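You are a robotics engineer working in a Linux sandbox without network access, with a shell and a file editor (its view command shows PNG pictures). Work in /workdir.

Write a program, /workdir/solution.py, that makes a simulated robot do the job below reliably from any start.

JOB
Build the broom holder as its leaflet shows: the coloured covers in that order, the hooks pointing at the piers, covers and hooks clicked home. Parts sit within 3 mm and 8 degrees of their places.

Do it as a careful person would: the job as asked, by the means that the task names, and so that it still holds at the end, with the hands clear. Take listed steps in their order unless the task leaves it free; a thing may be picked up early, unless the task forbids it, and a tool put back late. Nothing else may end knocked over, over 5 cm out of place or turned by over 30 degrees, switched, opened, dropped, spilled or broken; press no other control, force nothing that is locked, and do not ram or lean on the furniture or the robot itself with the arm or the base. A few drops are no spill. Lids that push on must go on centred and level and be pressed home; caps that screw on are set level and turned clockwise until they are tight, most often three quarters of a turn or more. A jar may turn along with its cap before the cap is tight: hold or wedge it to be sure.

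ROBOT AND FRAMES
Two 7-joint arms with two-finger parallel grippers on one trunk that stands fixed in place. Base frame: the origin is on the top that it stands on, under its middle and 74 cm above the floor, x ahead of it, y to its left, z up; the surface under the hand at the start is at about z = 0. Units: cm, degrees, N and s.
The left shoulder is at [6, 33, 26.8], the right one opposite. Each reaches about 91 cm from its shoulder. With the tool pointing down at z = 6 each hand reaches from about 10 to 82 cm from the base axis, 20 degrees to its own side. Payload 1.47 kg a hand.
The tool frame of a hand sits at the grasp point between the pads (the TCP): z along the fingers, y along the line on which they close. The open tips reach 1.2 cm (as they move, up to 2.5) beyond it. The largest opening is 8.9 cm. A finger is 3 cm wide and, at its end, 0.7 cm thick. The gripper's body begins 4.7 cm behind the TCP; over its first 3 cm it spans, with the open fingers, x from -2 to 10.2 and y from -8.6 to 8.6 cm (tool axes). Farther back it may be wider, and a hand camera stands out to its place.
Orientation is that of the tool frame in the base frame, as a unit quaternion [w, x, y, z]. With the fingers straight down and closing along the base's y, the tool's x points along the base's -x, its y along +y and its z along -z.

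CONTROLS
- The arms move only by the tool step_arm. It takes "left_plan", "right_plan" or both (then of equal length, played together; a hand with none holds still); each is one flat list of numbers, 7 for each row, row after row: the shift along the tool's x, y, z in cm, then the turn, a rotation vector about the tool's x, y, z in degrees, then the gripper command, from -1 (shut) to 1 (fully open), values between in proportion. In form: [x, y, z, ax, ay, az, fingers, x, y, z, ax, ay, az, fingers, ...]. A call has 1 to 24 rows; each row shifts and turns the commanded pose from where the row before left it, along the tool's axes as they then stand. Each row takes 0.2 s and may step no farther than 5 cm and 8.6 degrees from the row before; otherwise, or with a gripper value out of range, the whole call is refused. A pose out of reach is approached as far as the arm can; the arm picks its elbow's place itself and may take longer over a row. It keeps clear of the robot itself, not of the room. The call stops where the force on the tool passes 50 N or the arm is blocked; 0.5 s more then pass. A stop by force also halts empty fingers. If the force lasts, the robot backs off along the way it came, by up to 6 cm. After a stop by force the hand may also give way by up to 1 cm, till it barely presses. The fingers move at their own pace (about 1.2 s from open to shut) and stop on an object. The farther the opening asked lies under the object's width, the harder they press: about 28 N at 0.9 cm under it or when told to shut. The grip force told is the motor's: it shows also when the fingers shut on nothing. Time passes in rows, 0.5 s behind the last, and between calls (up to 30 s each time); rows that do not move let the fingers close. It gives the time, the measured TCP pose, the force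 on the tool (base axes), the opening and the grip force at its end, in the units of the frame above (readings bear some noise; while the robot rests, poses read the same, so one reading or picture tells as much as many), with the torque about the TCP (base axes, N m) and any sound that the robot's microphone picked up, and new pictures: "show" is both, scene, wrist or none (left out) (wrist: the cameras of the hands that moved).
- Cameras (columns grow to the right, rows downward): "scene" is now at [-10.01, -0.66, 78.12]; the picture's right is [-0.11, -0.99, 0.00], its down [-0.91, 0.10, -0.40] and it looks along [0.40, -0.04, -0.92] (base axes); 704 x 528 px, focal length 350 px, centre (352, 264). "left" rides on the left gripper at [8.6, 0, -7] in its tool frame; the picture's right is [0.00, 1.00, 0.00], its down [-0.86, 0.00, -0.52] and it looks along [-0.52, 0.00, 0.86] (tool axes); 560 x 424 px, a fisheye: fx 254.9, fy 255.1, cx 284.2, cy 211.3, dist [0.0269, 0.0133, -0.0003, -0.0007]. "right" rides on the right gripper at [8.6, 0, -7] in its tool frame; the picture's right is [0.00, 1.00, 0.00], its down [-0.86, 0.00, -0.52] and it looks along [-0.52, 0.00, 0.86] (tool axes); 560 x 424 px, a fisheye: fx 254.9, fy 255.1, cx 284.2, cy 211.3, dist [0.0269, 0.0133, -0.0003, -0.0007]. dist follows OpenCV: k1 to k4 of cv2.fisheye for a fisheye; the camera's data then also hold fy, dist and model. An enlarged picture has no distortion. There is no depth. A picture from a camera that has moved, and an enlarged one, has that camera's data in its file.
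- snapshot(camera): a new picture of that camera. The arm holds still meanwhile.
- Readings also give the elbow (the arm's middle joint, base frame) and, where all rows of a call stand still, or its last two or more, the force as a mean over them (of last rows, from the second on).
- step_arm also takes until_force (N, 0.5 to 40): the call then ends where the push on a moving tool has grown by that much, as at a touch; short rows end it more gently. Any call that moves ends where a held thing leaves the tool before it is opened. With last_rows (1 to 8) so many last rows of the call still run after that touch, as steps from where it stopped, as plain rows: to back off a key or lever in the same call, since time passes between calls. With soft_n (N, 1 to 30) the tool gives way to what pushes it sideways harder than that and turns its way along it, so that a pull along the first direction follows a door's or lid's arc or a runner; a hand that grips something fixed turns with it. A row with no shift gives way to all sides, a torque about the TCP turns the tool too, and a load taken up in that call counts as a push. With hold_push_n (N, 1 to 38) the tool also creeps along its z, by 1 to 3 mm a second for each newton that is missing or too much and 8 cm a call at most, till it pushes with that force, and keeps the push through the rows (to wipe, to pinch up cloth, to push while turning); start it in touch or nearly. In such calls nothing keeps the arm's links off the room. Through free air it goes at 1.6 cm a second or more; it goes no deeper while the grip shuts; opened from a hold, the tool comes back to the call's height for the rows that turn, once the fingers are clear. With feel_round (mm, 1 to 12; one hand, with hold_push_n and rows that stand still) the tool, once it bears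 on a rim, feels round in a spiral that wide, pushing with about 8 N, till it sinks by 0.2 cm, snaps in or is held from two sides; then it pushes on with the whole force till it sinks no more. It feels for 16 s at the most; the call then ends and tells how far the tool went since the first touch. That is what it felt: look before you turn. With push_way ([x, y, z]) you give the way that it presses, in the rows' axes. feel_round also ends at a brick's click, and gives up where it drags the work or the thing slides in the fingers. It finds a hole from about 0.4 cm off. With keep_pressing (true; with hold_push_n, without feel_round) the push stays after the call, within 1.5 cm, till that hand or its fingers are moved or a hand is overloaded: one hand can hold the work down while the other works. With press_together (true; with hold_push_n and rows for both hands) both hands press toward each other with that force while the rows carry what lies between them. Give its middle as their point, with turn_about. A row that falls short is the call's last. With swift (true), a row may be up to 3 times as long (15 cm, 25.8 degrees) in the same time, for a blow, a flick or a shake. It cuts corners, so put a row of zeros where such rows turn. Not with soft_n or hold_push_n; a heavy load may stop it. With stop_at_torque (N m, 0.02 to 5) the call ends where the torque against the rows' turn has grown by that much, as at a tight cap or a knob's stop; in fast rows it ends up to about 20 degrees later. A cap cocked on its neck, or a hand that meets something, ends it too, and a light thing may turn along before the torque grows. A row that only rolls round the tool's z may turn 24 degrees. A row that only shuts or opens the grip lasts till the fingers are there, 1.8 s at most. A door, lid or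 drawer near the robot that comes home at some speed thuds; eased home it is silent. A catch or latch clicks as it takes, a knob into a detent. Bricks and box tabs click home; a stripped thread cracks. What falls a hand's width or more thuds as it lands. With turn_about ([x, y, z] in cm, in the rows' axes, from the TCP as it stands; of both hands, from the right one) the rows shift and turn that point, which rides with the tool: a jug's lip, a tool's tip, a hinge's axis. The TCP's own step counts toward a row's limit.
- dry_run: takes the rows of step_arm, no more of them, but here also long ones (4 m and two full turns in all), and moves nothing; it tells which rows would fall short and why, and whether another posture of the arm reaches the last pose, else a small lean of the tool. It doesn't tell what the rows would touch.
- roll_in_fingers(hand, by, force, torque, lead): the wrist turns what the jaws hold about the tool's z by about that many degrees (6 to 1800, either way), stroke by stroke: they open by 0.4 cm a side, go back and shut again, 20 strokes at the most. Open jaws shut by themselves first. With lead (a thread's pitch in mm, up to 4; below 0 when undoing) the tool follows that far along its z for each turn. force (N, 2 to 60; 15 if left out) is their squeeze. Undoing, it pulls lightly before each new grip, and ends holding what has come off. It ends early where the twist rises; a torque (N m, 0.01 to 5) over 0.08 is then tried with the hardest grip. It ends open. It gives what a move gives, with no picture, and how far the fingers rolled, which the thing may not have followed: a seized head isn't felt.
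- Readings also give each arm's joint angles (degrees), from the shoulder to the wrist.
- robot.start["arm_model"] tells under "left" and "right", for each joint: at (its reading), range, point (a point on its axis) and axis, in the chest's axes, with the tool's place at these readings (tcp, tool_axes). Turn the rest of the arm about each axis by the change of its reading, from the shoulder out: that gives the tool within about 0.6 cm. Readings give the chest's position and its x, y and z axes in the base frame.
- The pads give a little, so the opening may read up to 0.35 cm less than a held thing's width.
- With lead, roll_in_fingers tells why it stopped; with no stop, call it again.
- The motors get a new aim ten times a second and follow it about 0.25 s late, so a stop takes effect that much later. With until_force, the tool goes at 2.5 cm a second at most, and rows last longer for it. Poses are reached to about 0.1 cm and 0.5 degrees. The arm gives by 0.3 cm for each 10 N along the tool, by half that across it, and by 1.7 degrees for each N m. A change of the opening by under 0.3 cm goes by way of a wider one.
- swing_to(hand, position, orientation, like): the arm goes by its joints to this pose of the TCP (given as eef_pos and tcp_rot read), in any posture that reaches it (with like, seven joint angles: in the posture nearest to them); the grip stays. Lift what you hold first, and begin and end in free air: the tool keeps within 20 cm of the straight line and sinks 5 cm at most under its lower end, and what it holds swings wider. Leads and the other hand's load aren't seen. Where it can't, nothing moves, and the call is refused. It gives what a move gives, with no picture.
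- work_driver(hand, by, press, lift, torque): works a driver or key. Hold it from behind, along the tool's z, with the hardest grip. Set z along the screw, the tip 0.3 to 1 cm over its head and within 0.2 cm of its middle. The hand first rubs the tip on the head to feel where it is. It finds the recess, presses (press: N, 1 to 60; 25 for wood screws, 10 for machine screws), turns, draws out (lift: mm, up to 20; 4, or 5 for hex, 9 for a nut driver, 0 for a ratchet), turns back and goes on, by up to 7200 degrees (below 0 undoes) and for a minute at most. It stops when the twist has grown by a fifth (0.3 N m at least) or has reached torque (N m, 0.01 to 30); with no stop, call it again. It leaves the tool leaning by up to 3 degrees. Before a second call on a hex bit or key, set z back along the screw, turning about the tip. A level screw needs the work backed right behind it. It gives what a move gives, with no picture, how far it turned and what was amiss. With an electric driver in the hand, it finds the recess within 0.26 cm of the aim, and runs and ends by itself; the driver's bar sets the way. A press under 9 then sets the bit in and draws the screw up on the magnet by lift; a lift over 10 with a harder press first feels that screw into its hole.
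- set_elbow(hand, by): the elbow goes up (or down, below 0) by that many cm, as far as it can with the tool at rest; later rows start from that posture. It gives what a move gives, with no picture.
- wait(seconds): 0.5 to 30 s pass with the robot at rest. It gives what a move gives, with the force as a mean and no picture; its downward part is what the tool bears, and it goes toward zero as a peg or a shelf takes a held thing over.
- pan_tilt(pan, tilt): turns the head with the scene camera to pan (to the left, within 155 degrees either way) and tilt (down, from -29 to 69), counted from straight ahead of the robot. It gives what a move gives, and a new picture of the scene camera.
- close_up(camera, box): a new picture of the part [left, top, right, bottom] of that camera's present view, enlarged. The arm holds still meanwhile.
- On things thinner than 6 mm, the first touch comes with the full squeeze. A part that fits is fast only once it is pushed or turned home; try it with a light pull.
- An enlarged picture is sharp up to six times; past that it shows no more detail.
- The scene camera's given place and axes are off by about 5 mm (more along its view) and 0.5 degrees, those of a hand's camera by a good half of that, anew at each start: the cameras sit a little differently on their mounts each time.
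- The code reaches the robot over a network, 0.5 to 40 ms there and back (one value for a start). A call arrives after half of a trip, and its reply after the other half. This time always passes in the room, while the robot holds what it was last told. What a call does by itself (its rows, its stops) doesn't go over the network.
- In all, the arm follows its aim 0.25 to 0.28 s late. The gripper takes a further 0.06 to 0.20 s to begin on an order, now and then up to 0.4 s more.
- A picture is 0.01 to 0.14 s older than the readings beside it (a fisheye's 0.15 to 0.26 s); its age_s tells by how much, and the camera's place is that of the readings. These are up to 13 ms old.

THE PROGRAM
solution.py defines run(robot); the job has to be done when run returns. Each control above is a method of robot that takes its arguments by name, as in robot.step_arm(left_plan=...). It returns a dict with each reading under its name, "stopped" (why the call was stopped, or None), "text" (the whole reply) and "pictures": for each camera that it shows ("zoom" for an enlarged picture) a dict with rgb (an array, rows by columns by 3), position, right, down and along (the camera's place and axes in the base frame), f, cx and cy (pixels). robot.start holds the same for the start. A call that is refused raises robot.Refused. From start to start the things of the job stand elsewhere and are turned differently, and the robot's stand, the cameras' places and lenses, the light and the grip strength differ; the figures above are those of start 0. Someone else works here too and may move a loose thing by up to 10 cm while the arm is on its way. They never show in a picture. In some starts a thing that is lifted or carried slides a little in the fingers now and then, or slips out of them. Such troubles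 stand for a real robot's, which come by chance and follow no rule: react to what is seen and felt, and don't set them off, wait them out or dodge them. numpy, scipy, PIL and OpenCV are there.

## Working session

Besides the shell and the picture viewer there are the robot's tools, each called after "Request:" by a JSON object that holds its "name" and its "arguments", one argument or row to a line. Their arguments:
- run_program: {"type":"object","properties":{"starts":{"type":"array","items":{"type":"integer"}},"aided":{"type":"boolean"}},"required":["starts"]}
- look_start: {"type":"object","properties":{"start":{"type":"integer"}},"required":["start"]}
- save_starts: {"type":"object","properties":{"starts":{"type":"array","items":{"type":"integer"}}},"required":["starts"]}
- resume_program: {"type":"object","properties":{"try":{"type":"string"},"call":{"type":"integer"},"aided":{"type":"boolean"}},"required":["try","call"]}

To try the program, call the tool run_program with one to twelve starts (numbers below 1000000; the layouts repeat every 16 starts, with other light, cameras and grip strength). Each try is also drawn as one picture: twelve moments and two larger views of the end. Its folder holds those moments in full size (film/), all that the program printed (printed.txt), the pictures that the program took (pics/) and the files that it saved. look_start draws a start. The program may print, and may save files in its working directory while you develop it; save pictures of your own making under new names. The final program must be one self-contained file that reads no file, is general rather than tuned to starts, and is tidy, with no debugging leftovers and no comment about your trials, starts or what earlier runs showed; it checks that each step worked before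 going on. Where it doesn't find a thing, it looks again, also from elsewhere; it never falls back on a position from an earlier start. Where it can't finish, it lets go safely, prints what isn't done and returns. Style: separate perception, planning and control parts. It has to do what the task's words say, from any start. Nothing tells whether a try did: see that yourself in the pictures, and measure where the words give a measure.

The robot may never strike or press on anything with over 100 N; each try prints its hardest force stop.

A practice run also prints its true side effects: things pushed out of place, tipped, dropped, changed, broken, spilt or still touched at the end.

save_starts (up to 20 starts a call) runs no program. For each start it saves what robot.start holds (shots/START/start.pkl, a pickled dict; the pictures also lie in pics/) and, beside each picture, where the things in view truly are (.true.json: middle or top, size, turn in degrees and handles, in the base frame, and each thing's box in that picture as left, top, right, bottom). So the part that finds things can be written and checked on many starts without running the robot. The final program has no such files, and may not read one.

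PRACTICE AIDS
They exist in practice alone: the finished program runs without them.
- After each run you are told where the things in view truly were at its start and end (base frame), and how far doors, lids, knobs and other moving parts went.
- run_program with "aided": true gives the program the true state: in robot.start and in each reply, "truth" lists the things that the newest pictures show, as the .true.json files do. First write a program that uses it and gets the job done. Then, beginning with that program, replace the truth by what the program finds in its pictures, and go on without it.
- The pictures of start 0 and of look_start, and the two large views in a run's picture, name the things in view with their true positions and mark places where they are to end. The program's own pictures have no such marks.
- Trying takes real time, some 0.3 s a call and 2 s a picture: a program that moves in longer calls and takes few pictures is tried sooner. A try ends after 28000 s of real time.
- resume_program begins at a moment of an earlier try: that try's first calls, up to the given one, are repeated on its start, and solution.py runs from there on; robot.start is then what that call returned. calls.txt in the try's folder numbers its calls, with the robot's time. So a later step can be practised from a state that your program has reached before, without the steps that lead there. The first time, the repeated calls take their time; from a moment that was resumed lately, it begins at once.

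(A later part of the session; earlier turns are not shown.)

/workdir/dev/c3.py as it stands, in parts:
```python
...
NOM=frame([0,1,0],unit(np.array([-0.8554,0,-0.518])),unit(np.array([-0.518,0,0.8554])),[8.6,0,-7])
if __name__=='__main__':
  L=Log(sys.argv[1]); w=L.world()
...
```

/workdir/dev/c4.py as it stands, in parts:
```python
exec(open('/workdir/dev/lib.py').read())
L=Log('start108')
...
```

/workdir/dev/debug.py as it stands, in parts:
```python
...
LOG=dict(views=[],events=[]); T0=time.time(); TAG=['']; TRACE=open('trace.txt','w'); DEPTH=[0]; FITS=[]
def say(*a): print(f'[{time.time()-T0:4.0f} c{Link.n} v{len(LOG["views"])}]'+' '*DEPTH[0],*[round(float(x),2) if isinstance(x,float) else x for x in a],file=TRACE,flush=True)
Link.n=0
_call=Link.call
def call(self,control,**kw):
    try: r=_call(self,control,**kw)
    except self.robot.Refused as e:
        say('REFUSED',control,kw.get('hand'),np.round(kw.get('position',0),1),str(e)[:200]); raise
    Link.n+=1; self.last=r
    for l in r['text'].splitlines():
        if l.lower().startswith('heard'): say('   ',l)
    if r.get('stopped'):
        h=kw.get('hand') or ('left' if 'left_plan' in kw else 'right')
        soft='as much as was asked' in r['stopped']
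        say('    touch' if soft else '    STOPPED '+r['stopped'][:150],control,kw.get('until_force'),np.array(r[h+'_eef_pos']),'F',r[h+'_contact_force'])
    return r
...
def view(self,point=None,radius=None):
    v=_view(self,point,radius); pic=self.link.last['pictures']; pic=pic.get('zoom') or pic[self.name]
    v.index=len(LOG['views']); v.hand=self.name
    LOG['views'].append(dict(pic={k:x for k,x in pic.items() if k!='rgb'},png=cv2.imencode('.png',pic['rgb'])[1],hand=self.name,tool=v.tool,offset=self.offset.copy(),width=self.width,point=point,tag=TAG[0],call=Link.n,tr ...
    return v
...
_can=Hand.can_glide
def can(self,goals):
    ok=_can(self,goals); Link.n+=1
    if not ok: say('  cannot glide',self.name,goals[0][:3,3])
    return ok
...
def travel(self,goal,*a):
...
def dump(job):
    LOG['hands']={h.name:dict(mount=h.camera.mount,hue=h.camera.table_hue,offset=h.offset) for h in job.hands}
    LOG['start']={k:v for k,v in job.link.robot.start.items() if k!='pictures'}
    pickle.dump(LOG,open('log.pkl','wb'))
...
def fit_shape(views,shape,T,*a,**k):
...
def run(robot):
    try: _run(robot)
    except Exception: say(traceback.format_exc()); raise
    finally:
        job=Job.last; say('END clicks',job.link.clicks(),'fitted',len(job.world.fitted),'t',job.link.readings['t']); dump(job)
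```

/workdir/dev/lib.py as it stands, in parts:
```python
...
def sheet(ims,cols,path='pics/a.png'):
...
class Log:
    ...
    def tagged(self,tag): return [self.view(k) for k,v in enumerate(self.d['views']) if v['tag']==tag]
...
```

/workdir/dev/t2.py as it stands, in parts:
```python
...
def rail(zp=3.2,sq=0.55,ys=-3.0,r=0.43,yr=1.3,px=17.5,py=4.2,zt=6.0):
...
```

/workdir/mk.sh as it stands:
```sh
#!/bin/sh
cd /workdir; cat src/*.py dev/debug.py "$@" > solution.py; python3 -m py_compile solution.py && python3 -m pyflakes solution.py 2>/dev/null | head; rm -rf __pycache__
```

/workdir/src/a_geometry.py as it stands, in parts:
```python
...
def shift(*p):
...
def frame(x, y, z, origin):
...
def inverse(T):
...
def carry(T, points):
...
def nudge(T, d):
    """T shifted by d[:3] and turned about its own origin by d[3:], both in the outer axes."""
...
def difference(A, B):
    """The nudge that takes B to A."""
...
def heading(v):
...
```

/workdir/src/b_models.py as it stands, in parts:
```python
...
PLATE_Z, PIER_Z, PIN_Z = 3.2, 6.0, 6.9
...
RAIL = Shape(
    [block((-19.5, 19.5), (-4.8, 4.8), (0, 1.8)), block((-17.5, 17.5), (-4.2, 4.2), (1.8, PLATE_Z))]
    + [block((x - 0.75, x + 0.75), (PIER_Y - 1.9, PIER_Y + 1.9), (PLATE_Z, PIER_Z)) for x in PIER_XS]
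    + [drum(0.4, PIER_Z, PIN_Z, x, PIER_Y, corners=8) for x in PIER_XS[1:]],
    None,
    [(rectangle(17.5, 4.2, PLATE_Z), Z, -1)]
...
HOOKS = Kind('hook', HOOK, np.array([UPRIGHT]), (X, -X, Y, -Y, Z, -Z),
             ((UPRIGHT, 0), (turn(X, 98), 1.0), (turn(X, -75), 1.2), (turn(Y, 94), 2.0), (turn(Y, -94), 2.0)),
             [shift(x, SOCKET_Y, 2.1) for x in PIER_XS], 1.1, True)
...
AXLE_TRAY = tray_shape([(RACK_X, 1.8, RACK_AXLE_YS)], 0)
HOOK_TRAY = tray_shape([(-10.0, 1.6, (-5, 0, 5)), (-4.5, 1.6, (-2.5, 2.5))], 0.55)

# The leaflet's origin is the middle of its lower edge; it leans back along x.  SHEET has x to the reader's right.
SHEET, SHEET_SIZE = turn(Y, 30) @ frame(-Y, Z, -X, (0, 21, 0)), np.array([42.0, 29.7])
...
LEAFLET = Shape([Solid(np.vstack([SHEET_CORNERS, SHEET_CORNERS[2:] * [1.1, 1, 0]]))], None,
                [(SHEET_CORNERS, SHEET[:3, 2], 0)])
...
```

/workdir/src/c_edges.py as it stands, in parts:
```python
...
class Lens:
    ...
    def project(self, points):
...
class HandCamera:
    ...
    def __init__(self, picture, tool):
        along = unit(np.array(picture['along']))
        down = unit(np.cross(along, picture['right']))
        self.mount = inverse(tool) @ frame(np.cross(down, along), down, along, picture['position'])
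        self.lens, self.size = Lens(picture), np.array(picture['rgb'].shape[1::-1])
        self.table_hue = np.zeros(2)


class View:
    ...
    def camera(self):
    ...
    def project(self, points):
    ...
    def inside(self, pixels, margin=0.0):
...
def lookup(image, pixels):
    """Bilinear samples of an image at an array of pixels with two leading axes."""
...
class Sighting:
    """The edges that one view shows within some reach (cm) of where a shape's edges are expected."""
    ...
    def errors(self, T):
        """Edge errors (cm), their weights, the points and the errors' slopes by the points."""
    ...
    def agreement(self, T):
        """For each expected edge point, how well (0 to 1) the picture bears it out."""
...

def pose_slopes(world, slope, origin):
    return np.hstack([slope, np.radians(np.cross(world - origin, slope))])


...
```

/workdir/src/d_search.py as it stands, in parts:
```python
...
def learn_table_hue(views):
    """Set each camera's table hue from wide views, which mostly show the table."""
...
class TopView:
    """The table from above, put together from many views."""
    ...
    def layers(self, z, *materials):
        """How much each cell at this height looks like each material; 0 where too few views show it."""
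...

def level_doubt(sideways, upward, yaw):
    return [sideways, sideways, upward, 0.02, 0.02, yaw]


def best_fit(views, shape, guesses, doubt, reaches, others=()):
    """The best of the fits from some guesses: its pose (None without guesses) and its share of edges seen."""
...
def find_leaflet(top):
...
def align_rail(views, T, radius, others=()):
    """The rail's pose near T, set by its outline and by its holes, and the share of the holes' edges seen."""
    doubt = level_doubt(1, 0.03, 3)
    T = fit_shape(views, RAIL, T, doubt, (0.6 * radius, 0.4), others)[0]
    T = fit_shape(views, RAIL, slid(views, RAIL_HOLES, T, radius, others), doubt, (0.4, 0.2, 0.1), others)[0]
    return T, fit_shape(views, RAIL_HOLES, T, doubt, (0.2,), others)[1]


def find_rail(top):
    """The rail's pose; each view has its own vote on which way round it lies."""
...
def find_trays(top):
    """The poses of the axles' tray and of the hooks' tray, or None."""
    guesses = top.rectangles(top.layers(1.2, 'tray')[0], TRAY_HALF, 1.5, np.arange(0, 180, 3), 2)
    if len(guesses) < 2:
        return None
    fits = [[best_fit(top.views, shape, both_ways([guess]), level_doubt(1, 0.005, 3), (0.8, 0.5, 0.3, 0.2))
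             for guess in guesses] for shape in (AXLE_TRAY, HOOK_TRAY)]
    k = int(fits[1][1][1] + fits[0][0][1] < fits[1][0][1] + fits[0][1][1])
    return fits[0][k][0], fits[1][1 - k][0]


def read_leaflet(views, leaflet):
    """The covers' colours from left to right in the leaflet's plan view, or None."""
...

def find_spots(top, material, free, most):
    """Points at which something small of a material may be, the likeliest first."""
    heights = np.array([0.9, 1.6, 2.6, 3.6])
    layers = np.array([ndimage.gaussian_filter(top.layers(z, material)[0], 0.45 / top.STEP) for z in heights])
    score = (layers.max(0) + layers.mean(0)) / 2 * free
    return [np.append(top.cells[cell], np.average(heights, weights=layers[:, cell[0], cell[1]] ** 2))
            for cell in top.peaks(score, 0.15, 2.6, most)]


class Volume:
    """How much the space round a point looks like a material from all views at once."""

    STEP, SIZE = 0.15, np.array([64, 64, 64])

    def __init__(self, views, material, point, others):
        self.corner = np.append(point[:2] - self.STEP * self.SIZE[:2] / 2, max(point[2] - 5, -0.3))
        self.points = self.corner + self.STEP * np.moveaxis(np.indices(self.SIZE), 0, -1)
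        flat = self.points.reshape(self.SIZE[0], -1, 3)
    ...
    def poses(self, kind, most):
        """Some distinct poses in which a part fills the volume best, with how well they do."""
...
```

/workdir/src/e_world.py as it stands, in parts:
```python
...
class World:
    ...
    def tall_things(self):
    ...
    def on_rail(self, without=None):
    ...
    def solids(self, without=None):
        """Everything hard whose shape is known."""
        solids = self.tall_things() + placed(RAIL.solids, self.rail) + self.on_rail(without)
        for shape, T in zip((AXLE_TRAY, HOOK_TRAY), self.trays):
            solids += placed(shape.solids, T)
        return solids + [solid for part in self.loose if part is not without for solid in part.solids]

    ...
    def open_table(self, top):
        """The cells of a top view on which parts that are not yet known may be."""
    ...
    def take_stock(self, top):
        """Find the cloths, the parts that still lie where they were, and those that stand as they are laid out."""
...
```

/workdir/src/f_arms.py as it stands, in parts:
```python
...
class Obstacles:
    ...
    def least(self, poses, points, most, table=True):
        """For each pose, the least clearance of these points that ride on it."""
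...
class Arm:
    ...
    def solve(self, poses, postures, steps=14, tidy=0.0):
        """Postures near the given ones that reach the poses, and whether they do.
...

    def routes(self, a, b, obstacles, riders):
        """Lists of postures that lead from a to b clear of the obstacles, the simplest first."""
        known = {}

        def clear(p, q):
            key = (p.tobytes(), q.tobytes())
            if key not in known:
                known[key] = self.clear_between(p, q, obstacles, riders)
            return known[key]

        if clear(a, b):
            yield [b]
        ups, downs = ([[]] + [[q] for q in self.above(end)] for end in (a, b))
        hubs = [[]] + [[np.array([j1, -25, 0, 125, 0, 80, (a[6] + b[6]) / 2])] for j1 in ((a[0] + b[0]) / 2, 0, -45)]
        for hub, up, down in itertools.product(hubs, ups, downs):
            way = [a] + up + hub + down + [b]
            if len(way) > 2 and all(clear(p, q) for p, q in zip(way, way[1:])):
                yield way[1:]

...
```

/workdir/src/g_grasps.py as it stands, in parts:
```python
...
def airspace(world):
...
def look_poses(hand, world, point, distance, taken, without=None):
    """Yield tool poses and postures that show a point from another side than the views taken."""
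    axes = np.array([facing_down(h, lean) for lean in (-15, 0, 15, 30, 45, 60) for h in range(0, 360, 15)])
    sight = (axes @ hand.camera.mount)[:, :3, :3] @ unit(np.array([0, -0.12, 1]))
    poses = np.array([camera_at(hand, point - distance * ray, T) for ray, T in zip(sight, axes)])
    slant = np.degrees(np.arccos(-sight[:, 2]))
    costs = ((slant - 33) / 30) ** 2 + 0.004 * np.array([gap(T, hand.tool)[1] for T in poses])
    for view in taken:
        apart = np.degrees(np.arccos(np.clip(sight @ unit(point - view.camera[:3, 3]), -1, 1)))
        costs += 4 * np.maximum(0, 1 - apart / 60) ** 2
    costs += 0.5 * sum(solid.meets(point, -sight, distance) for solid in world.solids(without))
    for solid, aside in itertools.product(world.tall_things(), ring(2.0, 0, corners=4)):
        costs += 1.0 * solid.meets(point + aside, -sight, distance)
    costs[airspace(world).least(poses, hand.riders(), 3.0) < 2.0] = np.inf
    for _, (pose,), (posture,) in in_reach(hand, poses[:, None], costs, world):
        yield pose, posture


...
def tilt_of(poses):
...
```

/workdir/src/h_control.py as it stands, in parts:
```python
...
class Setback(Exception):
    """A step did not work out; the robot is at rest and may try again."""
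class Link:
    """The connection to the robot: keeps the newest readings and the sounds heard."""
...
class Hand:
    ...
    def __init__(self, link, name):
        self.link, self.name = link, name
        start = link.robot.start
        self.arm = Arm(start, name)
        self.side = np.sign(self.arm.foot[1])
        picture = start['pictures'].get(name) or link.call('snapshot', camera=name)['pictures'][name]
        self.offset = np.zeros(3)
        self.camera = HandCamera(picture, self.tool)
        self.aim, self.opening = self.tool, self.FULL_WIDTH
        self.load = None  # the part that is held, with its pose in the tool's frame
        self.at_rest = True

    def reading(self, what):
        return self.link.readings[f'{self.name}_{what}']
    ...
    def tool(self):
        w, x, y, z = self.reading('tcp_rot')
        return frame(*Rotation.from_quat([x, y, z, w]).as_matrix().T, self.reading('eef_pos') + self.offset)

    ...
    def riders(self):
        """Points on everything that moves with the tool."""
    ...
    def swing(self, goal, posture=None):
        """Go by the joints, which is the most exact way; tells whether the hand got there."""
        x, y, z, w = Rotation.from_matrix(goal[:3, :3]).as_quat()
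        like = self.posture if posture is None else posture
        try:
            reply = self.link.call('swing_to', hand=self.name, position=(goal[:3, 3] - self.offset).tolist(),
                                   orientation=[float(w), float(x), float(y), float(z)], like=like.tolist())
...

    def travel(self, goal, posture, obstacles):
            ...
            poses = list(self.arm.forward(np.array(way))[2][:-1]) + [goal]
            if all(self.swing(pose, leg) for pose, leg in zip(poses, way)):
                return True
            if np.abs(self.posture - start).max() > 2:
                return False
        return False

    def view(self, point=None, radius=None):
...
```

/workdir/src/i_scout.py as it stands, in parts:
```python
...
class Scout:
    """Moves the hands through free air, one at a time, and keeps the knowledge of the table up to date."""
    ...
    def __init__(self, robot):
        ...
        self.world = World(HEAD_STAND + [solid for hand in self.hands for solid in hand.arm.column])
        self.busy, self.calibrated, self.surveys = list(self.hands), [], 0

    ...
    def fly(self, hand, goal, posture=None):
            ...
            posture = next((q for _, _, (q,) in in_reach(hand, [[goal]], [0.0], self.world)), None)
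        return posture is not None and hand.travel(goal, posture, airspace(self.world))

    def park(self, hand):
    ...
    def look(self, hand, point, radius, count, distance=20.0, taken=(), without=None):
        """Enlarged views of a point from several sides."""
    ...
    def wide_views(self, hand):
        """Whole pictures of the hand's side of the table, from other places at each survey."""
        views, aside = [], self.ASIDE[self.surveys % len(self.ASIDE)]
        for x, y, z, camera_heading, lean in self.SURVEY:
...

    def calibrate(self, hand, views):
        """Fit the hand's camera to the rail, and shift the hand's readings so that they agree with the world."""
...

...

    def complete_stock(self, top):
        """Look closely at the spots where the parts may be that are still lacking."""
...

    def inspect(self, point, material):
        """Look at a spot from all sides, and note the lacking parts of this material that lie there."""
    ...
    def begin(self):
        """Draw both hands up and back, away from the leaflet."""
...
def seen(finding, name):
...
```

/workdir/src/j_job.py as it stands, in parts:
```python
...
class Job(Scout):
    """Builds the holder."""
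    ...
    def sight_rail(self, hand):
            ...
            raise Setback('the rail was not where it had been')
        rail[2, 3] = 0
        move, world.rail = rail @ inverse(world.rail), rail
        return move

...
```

```bash
cd /workdir && cp -r src src_v1 && python3 - <<'EOF'
import re
def sub(path, old, new):
    s=open(path).read(); assert s.count(old)==1,(path,old,s.count(old)); open(path,'w').write(s.replace(old,new))
s=open('src/c_edges.py').read()
i=s.index('def calibrate(')
s=s[:i]+'''def calibrate(views, shapes, poses, starts=None):
    """Fit the pose of the views' camera on its hand together with the poses of shapes that stand on the table.

    starts gives, for each view, where that view alone shows the shapes.  Gives their poses and the share of edges seen.
    """
    source, count = views[0].source, len(shapes)
    stiffness = np.diag(1 / np.square([0.3] * 3 + [0.4] * 3 + level_doubt(5, 0.001, 10) * count))
    priors = [source.given] + [shift(0, 0, -T[2, 3]) @ T for T in poses]
    for stage, reach in enumerate((0.4, 0.25, 0.12, 0.06, 0.06)):
        rough = starts and not stage
        sightings = [(k, Sighting(view, shapes[k], starts[n][k] if rough else poses[k], reach))
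                     for n, view in enumerate(views) for k in range(count)]
        for tolerance in (2.0, 1.0, 0.5, 0.25, 0.12) if rough else (0.3 * reach,) * 4:
            H = stiffness.copy()
            g = stiffness @ np.concatenate([difference(T, prior) for T, prior in zip([source.mount, *poses], priors)])
            for k, sighting in sightings:
                error, weight, world, slope = sighting.errors(poses[k])
                axes, eye = sighting.view.tool[:3, :3], sighting.view.camera[:3, 3]
                J = np.zeros((len(error), count + 1, 6))
                J[:, 0] = (-pose_slopes(world, slope, eye).reshape(-1, 3) @ axes).reshape(-1, 6)
                J[:, k + 1] = pose_slopes(world, slope, poses[k][:3, 3])
                J = J.reshape(len(error), len(H))
                weight = weight / (1 + (error / tolerance) ** 2) ** 2 / (0.05 + 0.5 * reach) ** 2
                H += J.T @ (weight[:, None] * J)
                g += J.T @ (weight * error)
            steps = -np.linalg.solve(H, g).reshape(-1, 6)
            source.mount, *poses = (nudge(T, step) for T, step in zip([source.mount, *poses], steps))
    return poses, np.concatenate([sighting.agreement(poses[k]) for k, sighting in sightings]).mean()


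'''
s=s.replace('''def pose_slopes(''','''def level_doubt(sideways, upward, yaw):
    return [sideways, sideways, upward, 0.02, 0.02, yaw]


def pose_slopes(''')
s=s.replace("""        self.mount = inverse(tool) @ frame(np.cross(down, along), down, along, picture['position'])
""","""        self.mount = self.given = inverse(tool) @ frame(np.cross(down, along), down, along, picture['position'])
""")
open('src/c_edges.py','w').write(s)
sub('src/d_search.py','''def level_doubt(sideways, upward, yaw):
    return [sideways, sideways, upward, 0.02, 0.02, yaw]


''','')
sub('src/d_search.py','doubt = level_doubt(1, 0.03, 3)','doubt = level_doubt(1, 0.001, 3)')
h='src/h_control.py'
sub(h,"        self.offset = np.zeros(3)\n","")
sub(h,"self.reading('eef_pos') + self.offset)","self.reading('eef_pos'))")
sub(h,"position=(goal[:3, 3] - self.offset).tolist()","position=goal[:3, 3].tolist()")
sub(h,"""        self.at_rest = True

    def reading""","""        self.trail = []  # the poses and postures from which the hand has travelled on
        self.at_rest = True

    def reading""")
sub(h,"""            if all(self.swing(pose, leg) for pose, leg in zip(poses, way)):
                return True
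            if np.abs(self.posture - start).max() > 2:
                return False
        return False
""","""            for pose, leg in zip(poses, way):
                here = self.tool, self.posture
                if not self.swing(pose, leg):
                    break
                self.trail.append(here)
            else:
                return True
            if np.abs(self.posture - start).max() > 2:
                return False
        return False

    def retreat(self, obstacles):
        \"\"\"If the arm is hemmed in, go back the way it came till it is free; tells whether it moved.\"\"\"
        moved = False
        while self.trail and not next(self.arm.routes(self.posture, self.arm.hub(0, 0), obstacles, self.riders()), None):
            moved |= self.swing(*self.trail.pop())
        return moved
""")
f='src/f_arms.py'
sub(f,"""        hubs = [[]] + [[np.array([j1, -25, 0, 125, 0, 80, (a[6] + b[6]) / 2])] for j1 in ((a[0] + b[0]) / 2, 0, -45)]
""","""        hubs = [[]] + [[self.hub(swivel, (a[6] + b[6]) / 2)] for swivel in ((a[0] + b[0]) / 2, 0, -45)]
""")
sub(f,"""    def routes(self""","""    @staticmethod
    def hub(swivel, roll):
        \"\"\"A posture with the hand drawn in, high above the table.\"\"\"
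        return np.array([swivel, -25, 0, 125, 0, 80, roll], float)

    def routes(self""")
g='src/g_grasps.py'
sub(g,"""    costs[airspace(world).least(poses, hand.riders(), 3.0) < 2.0] = np.inf
""","""    costs += 0.5 * np.maximum(0, hand.arm.foot[0] - poses[:, 0, 3])
    costs[airspace(world).least(poses, hand.riders(), 3.0) < 2.0] = np.inf
""")
i='src/i_scout.py'
sub(i,"""        return posture is not None and hand.travel(goal, posture, airspace(self.world))
""","""        air = airspace(self.world)
        return posture is not None and (hand.travel(goal, posture, air) or hand.retreat(air) and hand.travel(goal, posture, air))
""")
s=open(i).read()
a,b=s.index('    def calibrate('),s.index('    def complete_stock(')
s=s[:a]+'''    def rail_views(self, hand):
        """Enlarged views of the rail from all sides."""
        views = []
        for x in (0, -8, 8, 0):
            views += self.look(hand, carry(self.world.rail, (x, 0, PLATE_Z)), 14, 1, 26.0, views)
        return views

    def first_survey(self):
        """Find the leaflet, the rail and the trays, and fit the cameras to them; gives the wide views."""
        world, wide, taken = self.world, [], []
        for hand in self.hands:
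            views = self.wide_views(hand)
            learn_table_hue(views)
            if not wide:
                top = TopView(views, world.fixtures)
                world.leaflet, world.rail = seen(find_leaflet(top), 'leaflet'), seen(find_rail(top), 'rail')
            wide += views
            taken.append(views + self.rail_views(hand))
            starts = [align_rail([view], world.rail, 2.0)[:1] for view in taken[-1]]
            (world.rail,), share = calibrate(taken[-1], [RAIL], [world.rail], starts)
            if share < 0.55:
                raise Setback('the rail does not match its pictures')
        trays = seen(find_trays(TopView(wide, world.tall_things())), 'trays')
        for views in taken:
            (world.rail, *trays), _ = calibrate(views, [RAIL, *TRAYS], [world.rail, *trays])
        self.calibrated = True
        return wide

    def survey(self):
        """Look over the whole table with both hands, and find everything anew."""
        world = self.world
        self.surveys += 1
        views = [view for hand in self.hands for view in self.wide_views(hand)] if self.calibrated else self.first_survey()
        world.leaflet = fit_shape(views, LEAFLET, world.leaflet, level_doubt(1, 0.05, 2), (0.8, 0.4, 0.2))[0]
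        world.order = world.order or seen(read_leaflet(views, world.leaflet), 'order of the covers')
        top = TopView(views, world.tall_things())
        world.rail, share = align_rail(views, world.rail, 1.0, world.on_rail())
        if share < 0.45:
            world.rail = seen(find_rail(top), 'rail')
        world.trays = seen(find_trays(top), 'trays')
        world.take_stock(top)
        self.complete_stock(top)

'''+s[b:]
s=s.replace("list(self.hands), [], 0","list(self.hands), False, 0").replace("self.ASIDE[self.surveys % len(self.ASIDE)]","self.ASIDE[(self.surveys - 1) % len(self.ASIDE)]")
open(i,'w').write(s)
sub('src/b_models.py',"""(-4.5, 1.6, (-2.5, 2.5))], 0.55)
""","""(-4.5, 1.6, (-2.5, 2.5))], 0.55)
TRAYS = (AXLE_TRAY, HOOK_TRAY)
""")
sub('src/e_world.py',"zip((AXLE_TRAY, HOOK_TRAY), self.trays)","zip(TRAYS, self.trays)")
sub('src/d_search.py',"for shape in (AXLE_TRAY, HOOK_TRAY)]","for shape in TRAYS]")
sub('src/j_job.py',"        rail[2, 3] = 0\n","")
d='dev/debug.py'
sub(d,"offset=self.offset.copy(),","offset=np.zeros(3),")
sub(d,"offset=h.offset)","offset=np.zeros(3))")
sub(d,"""    Link.n+=1; self.last=r
""","""    Link.n+=1; self.last=r
    if Link.n>LIMIT[0] or time.time()-T0>LIMIT[1]: raise KeyboardInterrupt('watchdog')
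""")
sub(d,"Link.n=0\n","Link.n=0; LIMIT=[1100,3000]\n")
sub(d,"    except Exception: say(traceback.format_exc()); raise\n","    except KeyboardInterrupt: say('WATCHDOG')\n    except Exception: say(traceback.format_exc()); raise\n")
sub(d,"""    ok=_can(self,goals); Link.n+=1
    if not ok: say('  cannot glide',self.name,goals[0][:3,3])""","""    robot=self.link.robot
    class Spy:
        def dry_run(s,**k): s.r=robot.dry_run(**k); return s.r
    self.link.robot=spy=Spy()
    try: ok=_can(self,goals)
    finally: self.link.robot=robot
    Link.n+=1
    if not ok: say('  cannot glide',self.name,goals[0][:3,3],'head %.0f tilt %.0f'%(heading(goals[0][:3,0]),tilt_of(goals[0])),spy.r['text'][:260].replace('\\n',' '))""")
EOF
cat > dev/collect2.py <<'EOF'
def complete_stock(self,top):
    things={}
    for v in LOG['views']:
        tr=v['truth']; tr=tr.get('things',tr) if isinstance(tr,dict) else tr
        for t in tr or []: things[(t['name'],tuple(t['centre']))]=t
    LOG['things']=list(things.values())
    hooks=[t for t in things.values() if 'hook' in t['name'] and 'tray' not in t['name']]
    say([(t['name'],t['centre'],t['tilt']) for t in hooks])
    rng=np.random.default_rng(1)
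    for t in hooks[:6]: self.inspect(np.array(t['centre'])+rng.normal(0,0.5,3)*[1,1,0.3],'black')
Scout.complete_stock=complete_stock
def _run(robot):
    job=Job(robot); job.begin(); job.survey()
EOF
./mk.sh dev/collect2.py; grep -n "truth" dev/collect.py dev/exp*.py | head -5
```

```text
dev/exp1.py:16:def truth(robot,name):
dev/exp1.py:18:    print('   TRUTH',[(t['centre'],t['yaw'],t['tilt'],t['foot_top_z']) for t in r['truth']['things' ] if name in t['name']] if isinstance(r['truth'],dict) else [(t['centre'],t['yaw'],t['tilt'],t['foot_top_z']) for t in r['truth'] if name in t['name']])
dev/exp1.py:36:    truth(robot,name)
dev/exp2.py:16:def truth(robot,name):
dev/exp2.py:18:    print('   TRUTH',[(t['centre'],t['yaw'],t['tilt'],t['foot_top_z']) for t in r['truth']['things' ] if name in t['name']] if isinstance(r['truth'],dict) else [(t['centre'],t['yaw'],t['tilt'],t['foot_top_z']) for t in r['truth'] if name in t['name']])
```

Request:
{"name": "run_program", "arguments": {
  "starts": [208,209,210,212],
  "aided": true
}}

```text
start 208: the program ran to its end; ended at 185 s after 114 calls; force stops 0; side effects: none; picture: runs/011_start208/film.png
truly, at the start (base frame, cm): holder rail middle [27.2, -5.2, 3.5], turned -91.0 degrees; steel axle middle [18.3, 35.1, 2.9], turned -90.0 degrees; rubber roller middle [4.3, 13.4, 1.4], turned 140.0 degrees; steel axle middle [18.3, 30.7, 2.9], turned -90.0 degrees; rubber roller middle [38.1, 6.4, 1.4], turned 0.0 degrees; steel axle middle [18.3, 26.3, 2.9], turned -90.0 degrees; rubber roller middle [45.0, 25.4, 1.4], turned 67.0 degrees; steel axle middle [18.3, 21.9, 2.9], turned -90.0 degrees; rubber roller middle [37.4, -11.3, 1.4], turned -148.0 degrees; red cover middle [44.7, -40.3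, 0.6], turned -168.0 degrees; yellow cover middle [37.3, -32.3, 1.0], turned -90.0 degrees; green cover middle [35.5, -42.0, 1.0], turned 140.0 degrees; blue cover middle [27.4, -29.3, 1.0], turned -90.0 degrees; cloth hook middle [14.6, -28.6, 2.7], turned 1.0 degrees; cloth hook middle [15.6, -37.0, 2.1], turned 0.0 degrees; cloth hook middle [15.7, -44.7, 2.7], turned 75.0 degrees
truly, at the end (base frame, cm): holder rail middle [27.2, -5.2, 3.5], turned -91.0 degrees; steel axle middle [18.3, 35.1, 2.9], turned -90.0 degrees; rubber roller middle [4.3, 13.4, 1.4], turned 140.0 degrees; steel axle middle [18.3, 30.7, 2.9], turned -90.0 degrees; rubber roller middle [38.1, 6.4, 1.4], turned 0.0 degrees; steel axle middle [18.3, 26.3, 2.9], turned -90.0 degrees; rubber roller middle [45.0, 25.4, 1.4], turned 67.0 degrees; steel axle middle [18.3, 21.9, 2.9], turned -90.0 degrees; rubber roller middle [37.4, -11.3, 1.4], turned -148.0 degrees; red cover middle [44.7, -40.3, 0.6], turned -168.0 degrees; yellow cover middle [37.3, -32.3, 1.0], turned -90.0 degrees; green cover middle [35.5, -42.0, 1.0], turned 140.0 degrees; blue cover middle [27.4, -29.3, 1.0], turned -90.0 degrees; cloth hook middle [14.6, -28.6, 2.7], turned 1.0 degrees; cloth hook middle [15.6, -37.0, 2.1], turned 0.0 degrees; cloth hook middle [15.7, -44.7, 2.7], turned 75.0 degrees

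start 209: the program ran to its end; ended at 165 s after 103 calls; force stops 0; side effects: none; picture: runs/011_start209/film.png
truly, at the start (base frame, cm): holder rail middle [37.5, 1.7, 3.5], turned -89.0 degrees; steel axle middle [30.3, 41.4, 2.9], turned -92.0 degrees; rubber roller middle [50.9, 27.2, 1.8], turned -162.0 degrees; steel axle middle [30.2, 37.0, 2.9], turned -92.0 degrees; rubber roller middle [17.3, 15.3, 1.4], turned -161.0 degrees; steel axle middle [30.1, 32.6, 2.9], turned -92.0 degrees; rubber roller middle [48.7, 3.9, 1.4], turned -134.0 degrees; steel axle middle [29.9, 28.2, 2.9], turned -92.0 degrees; rubber roller middle [21.0, 36.4, 1.4], turned -124.0 degrees; red cover middle [49.3, -39.5, 1.0], turned -98.0 degrees; yellow cover middle [48.9, -31.0, 1.0], turned -94.0 degrees; green cover middle [41.2, -38.9, 1.0], turned -94.0 degrees; blue cover middle [41.9, -30.5, 1.0], turned -94.0 degrees; cloth hook middle [29.3, -18.4, 2.3], turned -87.0 degrees; cloth hook middle [29.4, -33.7, 2.8], turned -94.0 degrees; cloth hook middle [16.2, -27.4, 2.3], turned 17.0 degrees
truly, at the end (base frame, cm): holder rail middle [37.5, 1.7, 3.5], turned -89.0 degrees; steel axle middle [30.3, 41.4, 2.9], turned -92.0 degrees; rubber roller middle [50.9, 27.2, 1.8], turned -162.0 degrees; steel axle middle [30.2, 37.0, 2.9], turned -92.0 degrees; rubber roller middle [17.3, 15.3, 1.4], turned -161.0 degrees; steel axle middle [30.1, 32.6, 2.9], turned -92.0 degrees; rubber roller middle [48.7, 3.9, 1.4], turned -134.0 degrees; steel axle middle [29.9, 28.2, 2.9], turned -92.0 degrees; rubber roller middle [21.0, 36.4, 1.4], turned -124.0 degrees; red cover middle [49.3, -39.5, 1.0], turned -98.0 degrees; yellow cover middle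 [48.9, -31.0, 1.0], turned -94.0 degrees; green cover middle [41.2, -38.9, 1.0], turned -94.0 degrees; blue cover middle [41.9, -30.5, 1.0], turned -94.0 degrees; cloth hook middle [29.3, -18.4, 2.3], turned -87.0 degrees; cloth hook middle [29.4, -33.7, 2.8], turned -94.0 degrees; cloth hook middle [16.2, -27.4, 2.3], turned 17.0 degrees

start 210: the program ran to its end; ended at 189 s after 117 calls; force stops 0; side effects: none; picture: runs/011_start210/film.png
truly, at the start (base frame, cm): holder rail middle [36.8, -18.7, 3.5], turned -88.0 degrees; steel axle middle [28.3, 20.1, 2.9], turned -90.0 degrees; rubber roller middle [47.5, -4.6, 1.4], turned 90.0 degrees; steel axle middle [28.3, 15.7, 2.9], turned -90.0 degrees; rubber roller middle [49.8, -12.1, 1.4], turned 157.0 degrees; steel axle middle [28.3, 11.3, 2.9], turned -90.0 degrees; rubber roller middle [14.6, 22.2, 1.4], turned 46.0 degrees; steel axle middle [28.3, 6.9, 2.9], turned -90.0 degrees; rubber roller middle [11.3, 9.3, 1.4], turned -171.0 degrees; red cover middle [46.3, -57.7, 1.0], turned -62.0 degrees; yellow cover middle [47.3, -47.3, 1.0], turned -90.0 degrees; green cover middle [40.3, -55.7, 1.0], turned -90.0 degrees; blue cover middle [40.3, -47.3, 1.0], turned -90.0 degrees; cloth hook middle [23.2, -39.1, 2.3], turned -59.0 degrees; cloth hook middle [17.8, -52.8, 2.3], turned -10.0 degrees; cloth hook middle [29.3, -59.4, 2.7], turned -126.0 degrees
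truly, at the end (base frame, cm): holder rail middle [36.8, -18.7, 3.5], turned -88.0 degrees; steel axle middle [28.3, 20.1, 2.9], turned -90.0 degrees; rubber roller middle [47.5, -4.6, 1.4], turned 90.0 degrees; steel axle middle [28.3, 15.7, 2.9], turned -90.0 degrees; rubber roller middle [49.8, -12.1, 1.4], turned 157.0 degrees; steel axle middle [28.3, 11.3, 2.9], turned -90.0 degrees; rubber roller middle [14.6, 22.2, 1.4], turned 46.0 degrees; steel axle middle [28.3, 6.9, 2.9], turned -90.0 degrees; rubber roller middle [11.3, 9.3, 1.4], turned -171.0 degrees; red cover middle [46.3, -57.7, 1.0], turned -62.0 degrees; yellow cover middle [47.3, -47.3, 1.0], turned -90.0 degrees; green cover middle [40.3, -55.7, 1.0], turned -90.0 degrees; blue cover middle [40.3, -47.3, 1.0], turned -90.0 degrees; cloth hook middle [23.2, -39.1, 2.3], turned -59.0 degrees; cloth hook middle [17.8, -52.8, 2.3], turned -10.0 degrees; cloth hook middle [29.3, -59.4, 2.7], turned -126.0 degrees

start 212: the program ran to its end; ended at 189 s after 112 calls; force stops 0; side effects: none; picture: runs/011_start212/film.png
truly, at the start (base frame, cm): holder rail middle [27.0, -0.1, 3.5], turned -89.0 degrees; steel axle middle [18.3, 40.1, 2.9], turned -90.0 degrees; rubber roller middle [17.5, 18.6, 1.4], turned -6.0 degrees; steel axle middle [18.3, 35.7, 2.9], turned -90.0 degrees; rubber roller middle [36.9, 1.4, 1.4], turned -94.0 degrees; steel axle middle [18.3, 31.3, 2.9], turned -90.0 degrees; rubber roller middle [36.9, 51.0, 1.4], turned -145.0 degrees; steel axle middle [18.3, 26.9, 2.9], turned -90.0 degrees; rubber roller middle [39.2, 28.4, 1.8], turned 37.0 degrees; red cover middle [37.3, -35.7, 1.0], turned -90.0 degrees; yellow cover middle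 [37.3, -27.3, 1.0], turned -90.0 degrees; green cover middle [30.3, -35.7, 1.0], turned -90.0 degrees; blue cover middle [28.1, -26.7, 1.0], turned 33.0 degrees; cloth hook middle [16.3, -23.7, 1.5], turned -123.0 degrees; cloth hook middle [10.6, -22.9, 2.3], turned -153.0 degrees; cloth hook middle [19.5, -40.1, 2.7], turned -79.0 degrees
truly, at the end (base frame, cm): holder rail middle [27.0, -0.1, 3.5], turned -89.0 degrees; steel axle middle [18.3, 40.1, 2.9], turned -90.0 degrees; rubber roller middle [17.5, 18.6, 1.4], turned -6.0 degrees; steel axle middle [18.3, 35.7, 2.9], turned -90.0 degrees; rubber roller middle [36.9, 1.4, 1.4], turned -94.0 degrees; steel axle middle [18.3, 31.3, 2.9], turned -90.0 degrees; rubber roller middle [36.9, 51.0, 1.4], turned -145.0 degrees; steel axle middle [18.3, 26.9, 2.9], turned -90.0 degrees; rubber roller middle [39.2, 28.4, 1.8], turned 37.0 degrees; red cover middle [37.3, -35.7, 1.0], turned -90.0 degrees; yellow cover middle [37.3, -27.3, 1.0], turned -90.0 degrees; green cover middle [30.3, -35.7, 1.0], turned -90.0 degrees; blue cover middle [28.1, -26.7, 1.0], turned 33.0 degrees; cloth hook middle [16.3, -23.7, 1.5], turned -123.0 degrees; cloth hook middle [10.6, -22.9, 2.3], turned -153.0 degrees; cloth hook middle [19.5, -40.1, 2.7], turned -79.0 degrees
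```

```bash
cd /workdir; for s in 208 209 210 212; do cut -c1-330 runs/011_start$s/trace.txt; done
```

```text
[   1 c2 v0] survey#0 
[ 108 c67 v20]  [('cloth hook', [14.6, -28.6, 2.7], 0), ('cloth hook', [15.6, -37.0, 2.1], 84), ('cloth hook', [15.7, -44.7, 2.7], 0)]
[ 147 c80 v24]  inspect#1 [ 14.77 -28.19   2.75] black -> hook@[ 14.6 -28.7   2.6][1.0] best 0.83
[ 168 c89 v26]  REFUSED swing_to right [ 16.9 -35.7  13.2] it found no way there; nothing moved
[ 168 c89 v26]    no travel right [ 16.93 -35.69  13.24]
[ 173 c92 v27]  REFUSED swing_to right [ 16.9 -35.7  13.2] it found no way there; nothing moved
[ 175 c93 v27]  REFUSED swing_to right [ 16.9 -35.7  13.2] it found no way there; nothing moved
[ 175 c93 v27]    no travel right [ 16.93 -35.69  13.24]
[ 186 c96 v28]  inspect#2 [ 14.95 -36.55   2.17] black -> hook@[ 15.6 -37.1   2. ][0.11] best 0.70
[ 226 c111 v32]  inspect#3 [ 15.43 -44.41   2.75] black -> hook@[ 15.7 -44.7   2.6][1.0] best 0.72
[ 226 c111 v32] survey#0 -> rail [27.19 -5.21 -0.  ] -91.3 ['red', 'yellow', 'green', 'blue'] {'axle': 4, 'roller': 4, 'cover': 4, 'hook': 3}
[ 226 c111 v32] END clicks 0 fitted 0 t 184.6
[   1 c2 v0] survey#0 
[ 108 c66 v20]  [('cloth hook', [29.3, -18.4, 2.3], 0), ('cloth hook', [29.4, -33.7, 2.8], 0), ('cloth hook', [16.2, -27.4, 2.3], 0)]
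[ 142 c78 v24]  inspect#1 [ 29.47 -17.99   2.35] black -> hook@[ 29.3 -18.4   2.2][1.0] best 0.79
[ 167 c90 v28]  inspect#2 [ 28.75 -33.25   2.87] black -> hook@[ 29.4 -33.7   2.7][1.0] best 0.84
[ 196 c103 v32]  inspect#3 [ 15.93 -27.11   2.35] black -> hook@[ 16.2 -27.4   2.2][1.0] best 0.77
[ 196 c103 v32] survey#0 -> rail [37.56  1.7  -0.  ] -89.2 ['red', 'yellow', 'green', 'blue'] {'axle': 4, 'roller': 4, 'cover': 4, 'hook': 3}
[ 196 c103 v32] END clicks 0 fitted 0 t 164.9
[   1 c2 v0] survey#0 
[ 110 c66 v20]  [('cloth hook', [23.2, -39.1, 2.3], 0), ('cloth hook', [17.8, -52.8, 2.3], 0), ('cloth hook', [29.3, -59.4, 2.7], 0), ('cloth hook', [35.6, -45.2, 1.1], 75)]
[ 151 c80 v24]  inspect#1 [ 23.37 -38.69   2.35] black -> hook@[ 23.2 -39.1   2.3][1.0] best 0.80
[ 178 c93 v28]  inspect#2 [ 17.15 -52.35   2.37] black -> hook@[ 17.7 -52.8   2.3][1.0] best 0.79
[ 207 c105 v32]  inspect#3 [ 29.03 -59.11   2.75] black -> hook@[ 29.3 -59.4   2.7][1.0] best 0.76
[ 237 c117 v36]  inspect#4 [ 35.75 -45.19   1.18] black -> hook@[ 35.6 -45.2   1.1][0.26] best 0.71
[ 237 c117 v36] survey#0 -> rail [ 36.87 -18.69   0.  ] -88.1 ['red', 'yellow', 'green', 'blue'] {'axle': 4, 'roller': 4, 'cover': 4, 'hook': 4}
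[ 237 c117 v36] END clicks 0 fitted 0 t 189.1
[   1 c2 v0] survey#0 
[ 115 c67 v20]  [('cloth hook', [16.3, -23.7, 1.5], 74), ('cloth hook', [10.6, -22.9, 2.3], 0), ('cloth hook', [19.5, -40.1, 2.7], 0)]
[ 158 c81 v24]  inspect#1 [ 16.47 -23.29   1.55] black -> hook@[ 16.3 -23.7   1.6][0.3] best 0.75
[ 201 c98 v28]  inspect#2 [  9.95 -22.45   2.37] black -> hook@[ 10.6 -22.9   2.3][1.0] best 0.78
[ 239 c112 v32]  inspect#3 [ 19.23 -39.81   2.75] black -> hook@[ 19.5 -40.1   2.7][1.0] best 0.74
[ 239 c112 v32] survey#0 -> rail [26.96 -0.14 -0.  ] -89.1 ['red', 'yellow', 'green', 'blue'] {'axle': 4, 'roller': 4, 'cover': 4, 'hook': 3}
[ 239 c112 v32] END clicks 0 fitted 0 t 188.6
```

```bash
cd /workdir && cat > dev/s1.py <<'EOF'
exec(open('/workdir/dev/lib.py').read())
def topimg(top,z=0.5):
    pts=np.dstack([top.cells,np.full(top.SIZE,z)]).astype(np.float32); tot=np.zeros((*top.SIZE,3)); W=np.zeros(top.SIZE)
    for t in top.tints:
        px,ray=t.view.project(pts),pts-t.view.camera[:3,3]; w=lookup(t.open,px)*t.view.inside(px)*(ray[...,2]**2/(ray**2).sum(-1))**4
        tot+=w[...,None]*lookup(t.view.image,px); W+=w
    return np.clip(255*(tot/np.maximum(W,1e-6)[...,None]/255)**0.8,0,255).astype(np.uint8)[...,::-1].copy()
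if __name__=='__main__':
  ims=[]
  for a in sys.argv[1:]:
    run,_,n=a.partition(':'); L=Log(run); ev=L.events[int(n)] if n else next(e for e in L.events if e['name']=='survey')
    w=L.world(ev['after']); w.loose=[p for p in w.loose if p.kind is not HOOKS]
    vs=[v for v in L.tagged(ev['tag']) if v.point is None]; top=TopView(vs,w.tall_things())
    im=topimg(top); lay=np.max([ndimage.gaussian_filter(top.layers(z,'black')[0],1.8) for z in (0.9,1.6,2.6)],0)
    b=np.dstack([np.clip(lay*400,0,255)]*3).astype(np.uint8); b[~w.open_table(top)]//=2; b[~w.open_table(top),0]+=60
    sp=find_spots(top,'black',w.open_table(top),12)
    im,b=im[::-1,::-1].copy(),b[::-1,::-1].copy()
    for k,s in enumerate(sp):
        i,j=((s[:2]-top.CORNER)/top.STEP); c=(int(top.SIZE[1]-1-j),int(top.SIZE[0]-1-i)); cv2.circle(b,c,8,(0,0,255)); cv2.putText(b,str(k),(c[0]+8,c[1]),0,0.35,(0,255,255))
    ims+=[im[60:],b[60:]]
  sheet(ims,2)
EOF
timeout 300 python3 dev/s1.py start208 start210 start212 start108:231
```

```text
(no output)
```

View /workdir/pics/a.png

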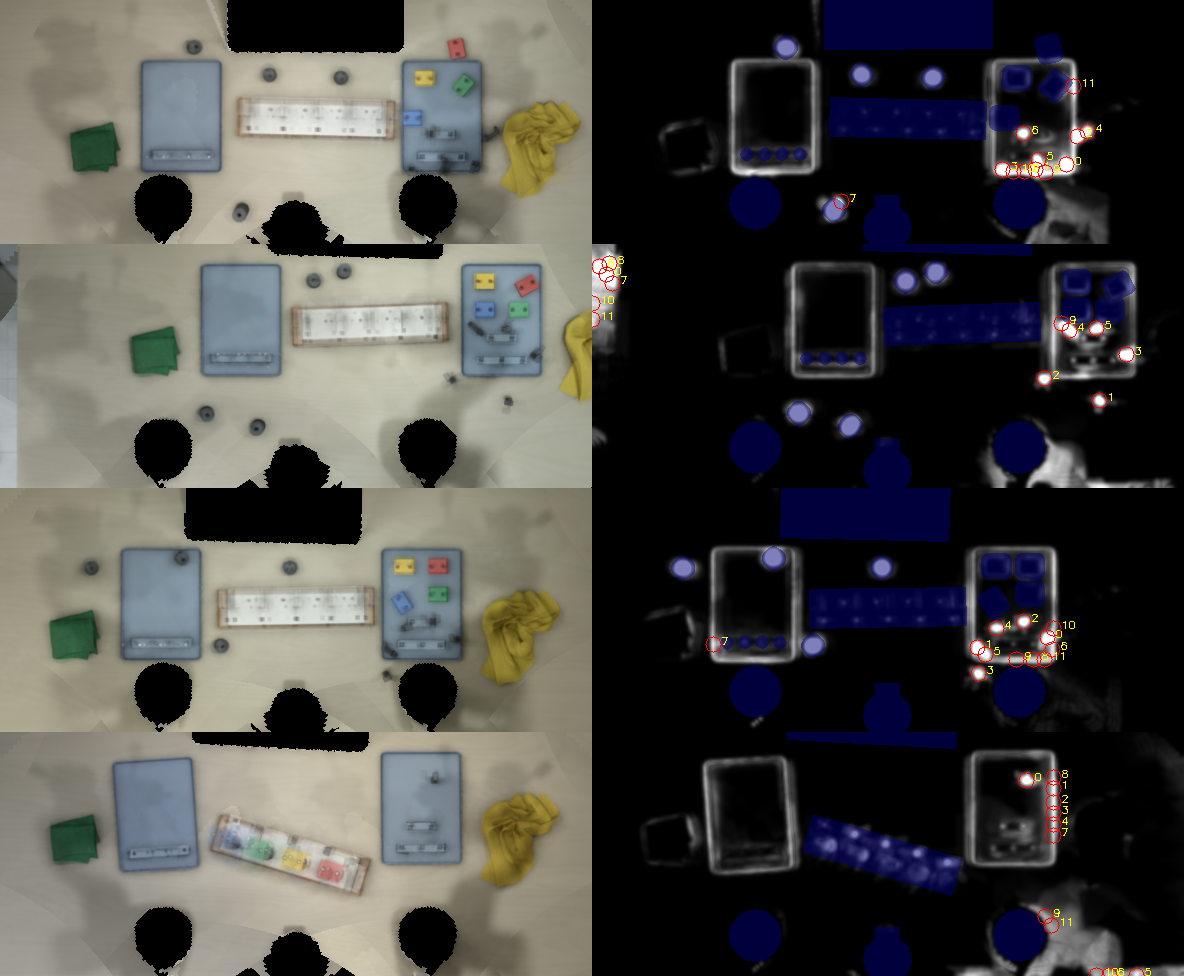

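```bash
cd /workdir && python3 - <<'EOF'
s=open('src/d_search.py').read()
a,b=s.index('def find_spots('),s.index('class Volume')
s=s[:a]+'''def long_streaks(layer, length):
    """The part of a layer that runs on straight for this many cells."""
    streaks = np.zeros_like(layer)
    for angle in np.radians(np.arange(0, 180, 6)):
        reach = np.round(length / 2 * np.array([np.cos(angle), np.sin(angle)])).astype(int)
        line = np.zeros((length + 1, length + 1), np.uint8)
        cv2.line(line, tuple((length // 2 - reach).tolist()), tuple((length // 2 + reach).tolist()), 1)
        streaks = np.maximum(streaks, cv2.morphologyEx(layer, cv2.MORPH_OPEN, line))
    return streaks


def find_spots(top, material, free, most):
    """Points at which something small of a material may be, the likeliest first."""
    heights = np.array([0.9, 1.6, 2.6, 3.6])
    layers = np.array([ndimage.gaussian_filter(top.layers(z, material)[0], 0.45 / top.STEP) for z in heights])
    score = (layers.max(0) + layers.mean(0)) / 2
    score = (score - long_streaks(score, 40)) * free
    return [np.append(top.cells[cell], np.average(heights, weights=layers[:, cell[0], cell[1]] ** 2))
            for cell in top.peaks(score, 0.12, 2.6, most)]


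'''+s[b:]
open('src/d_search.py','w').write(s)
s=open('dev/s1.py').read()
s=s.replace("    sp=find_spots(top,'black',w.open_table(top),12)\n","""    pk=top.peaks; S=[]
    def peaks(score,*a):
        r=pk(score,*a); S.append((score,[round(float(score[c]),2) for c in r])); return r
    top.peaks=peaks; t0=time.time()
    sp=find_spots(top,'black',w.open_table(top),12); print(a,S[0][1],'%.1fs'%(time.time()-t0)); b=np.dstack([np.clip(S[0][0]*400,0,255)]*3).astype(np.uint8)
""")
open('dev/s1.py','w').write(s)
EOF
timeout 300 python3 dev/s1.py start208 start210 start212 start108:231
```

```text
start208 [0.68, 0.58, 0.52, 0.48, 0.44, 0.44, 0.39, 0.38, 0.23, 0.22, 0.2, 0.19] 2.3s
start210 [0.86, 0.76, 0.66, 0.63, 0.62, 0.41, 0.41, 0.33, 0.31, 0.26, 0.26, 0.25] 2.2s
start212 [0.69, 0.64, 0.63, 0.58, 0.58, 0.47, 0.28, 0.25, 0.22, 0.2, 0.2, 0.19] 1.9s
start108:231 [0.63, 0.22, 0.19, 0.19, 0.18, 0.17, 0.16, 0.16, 0.14] 1.7s
```

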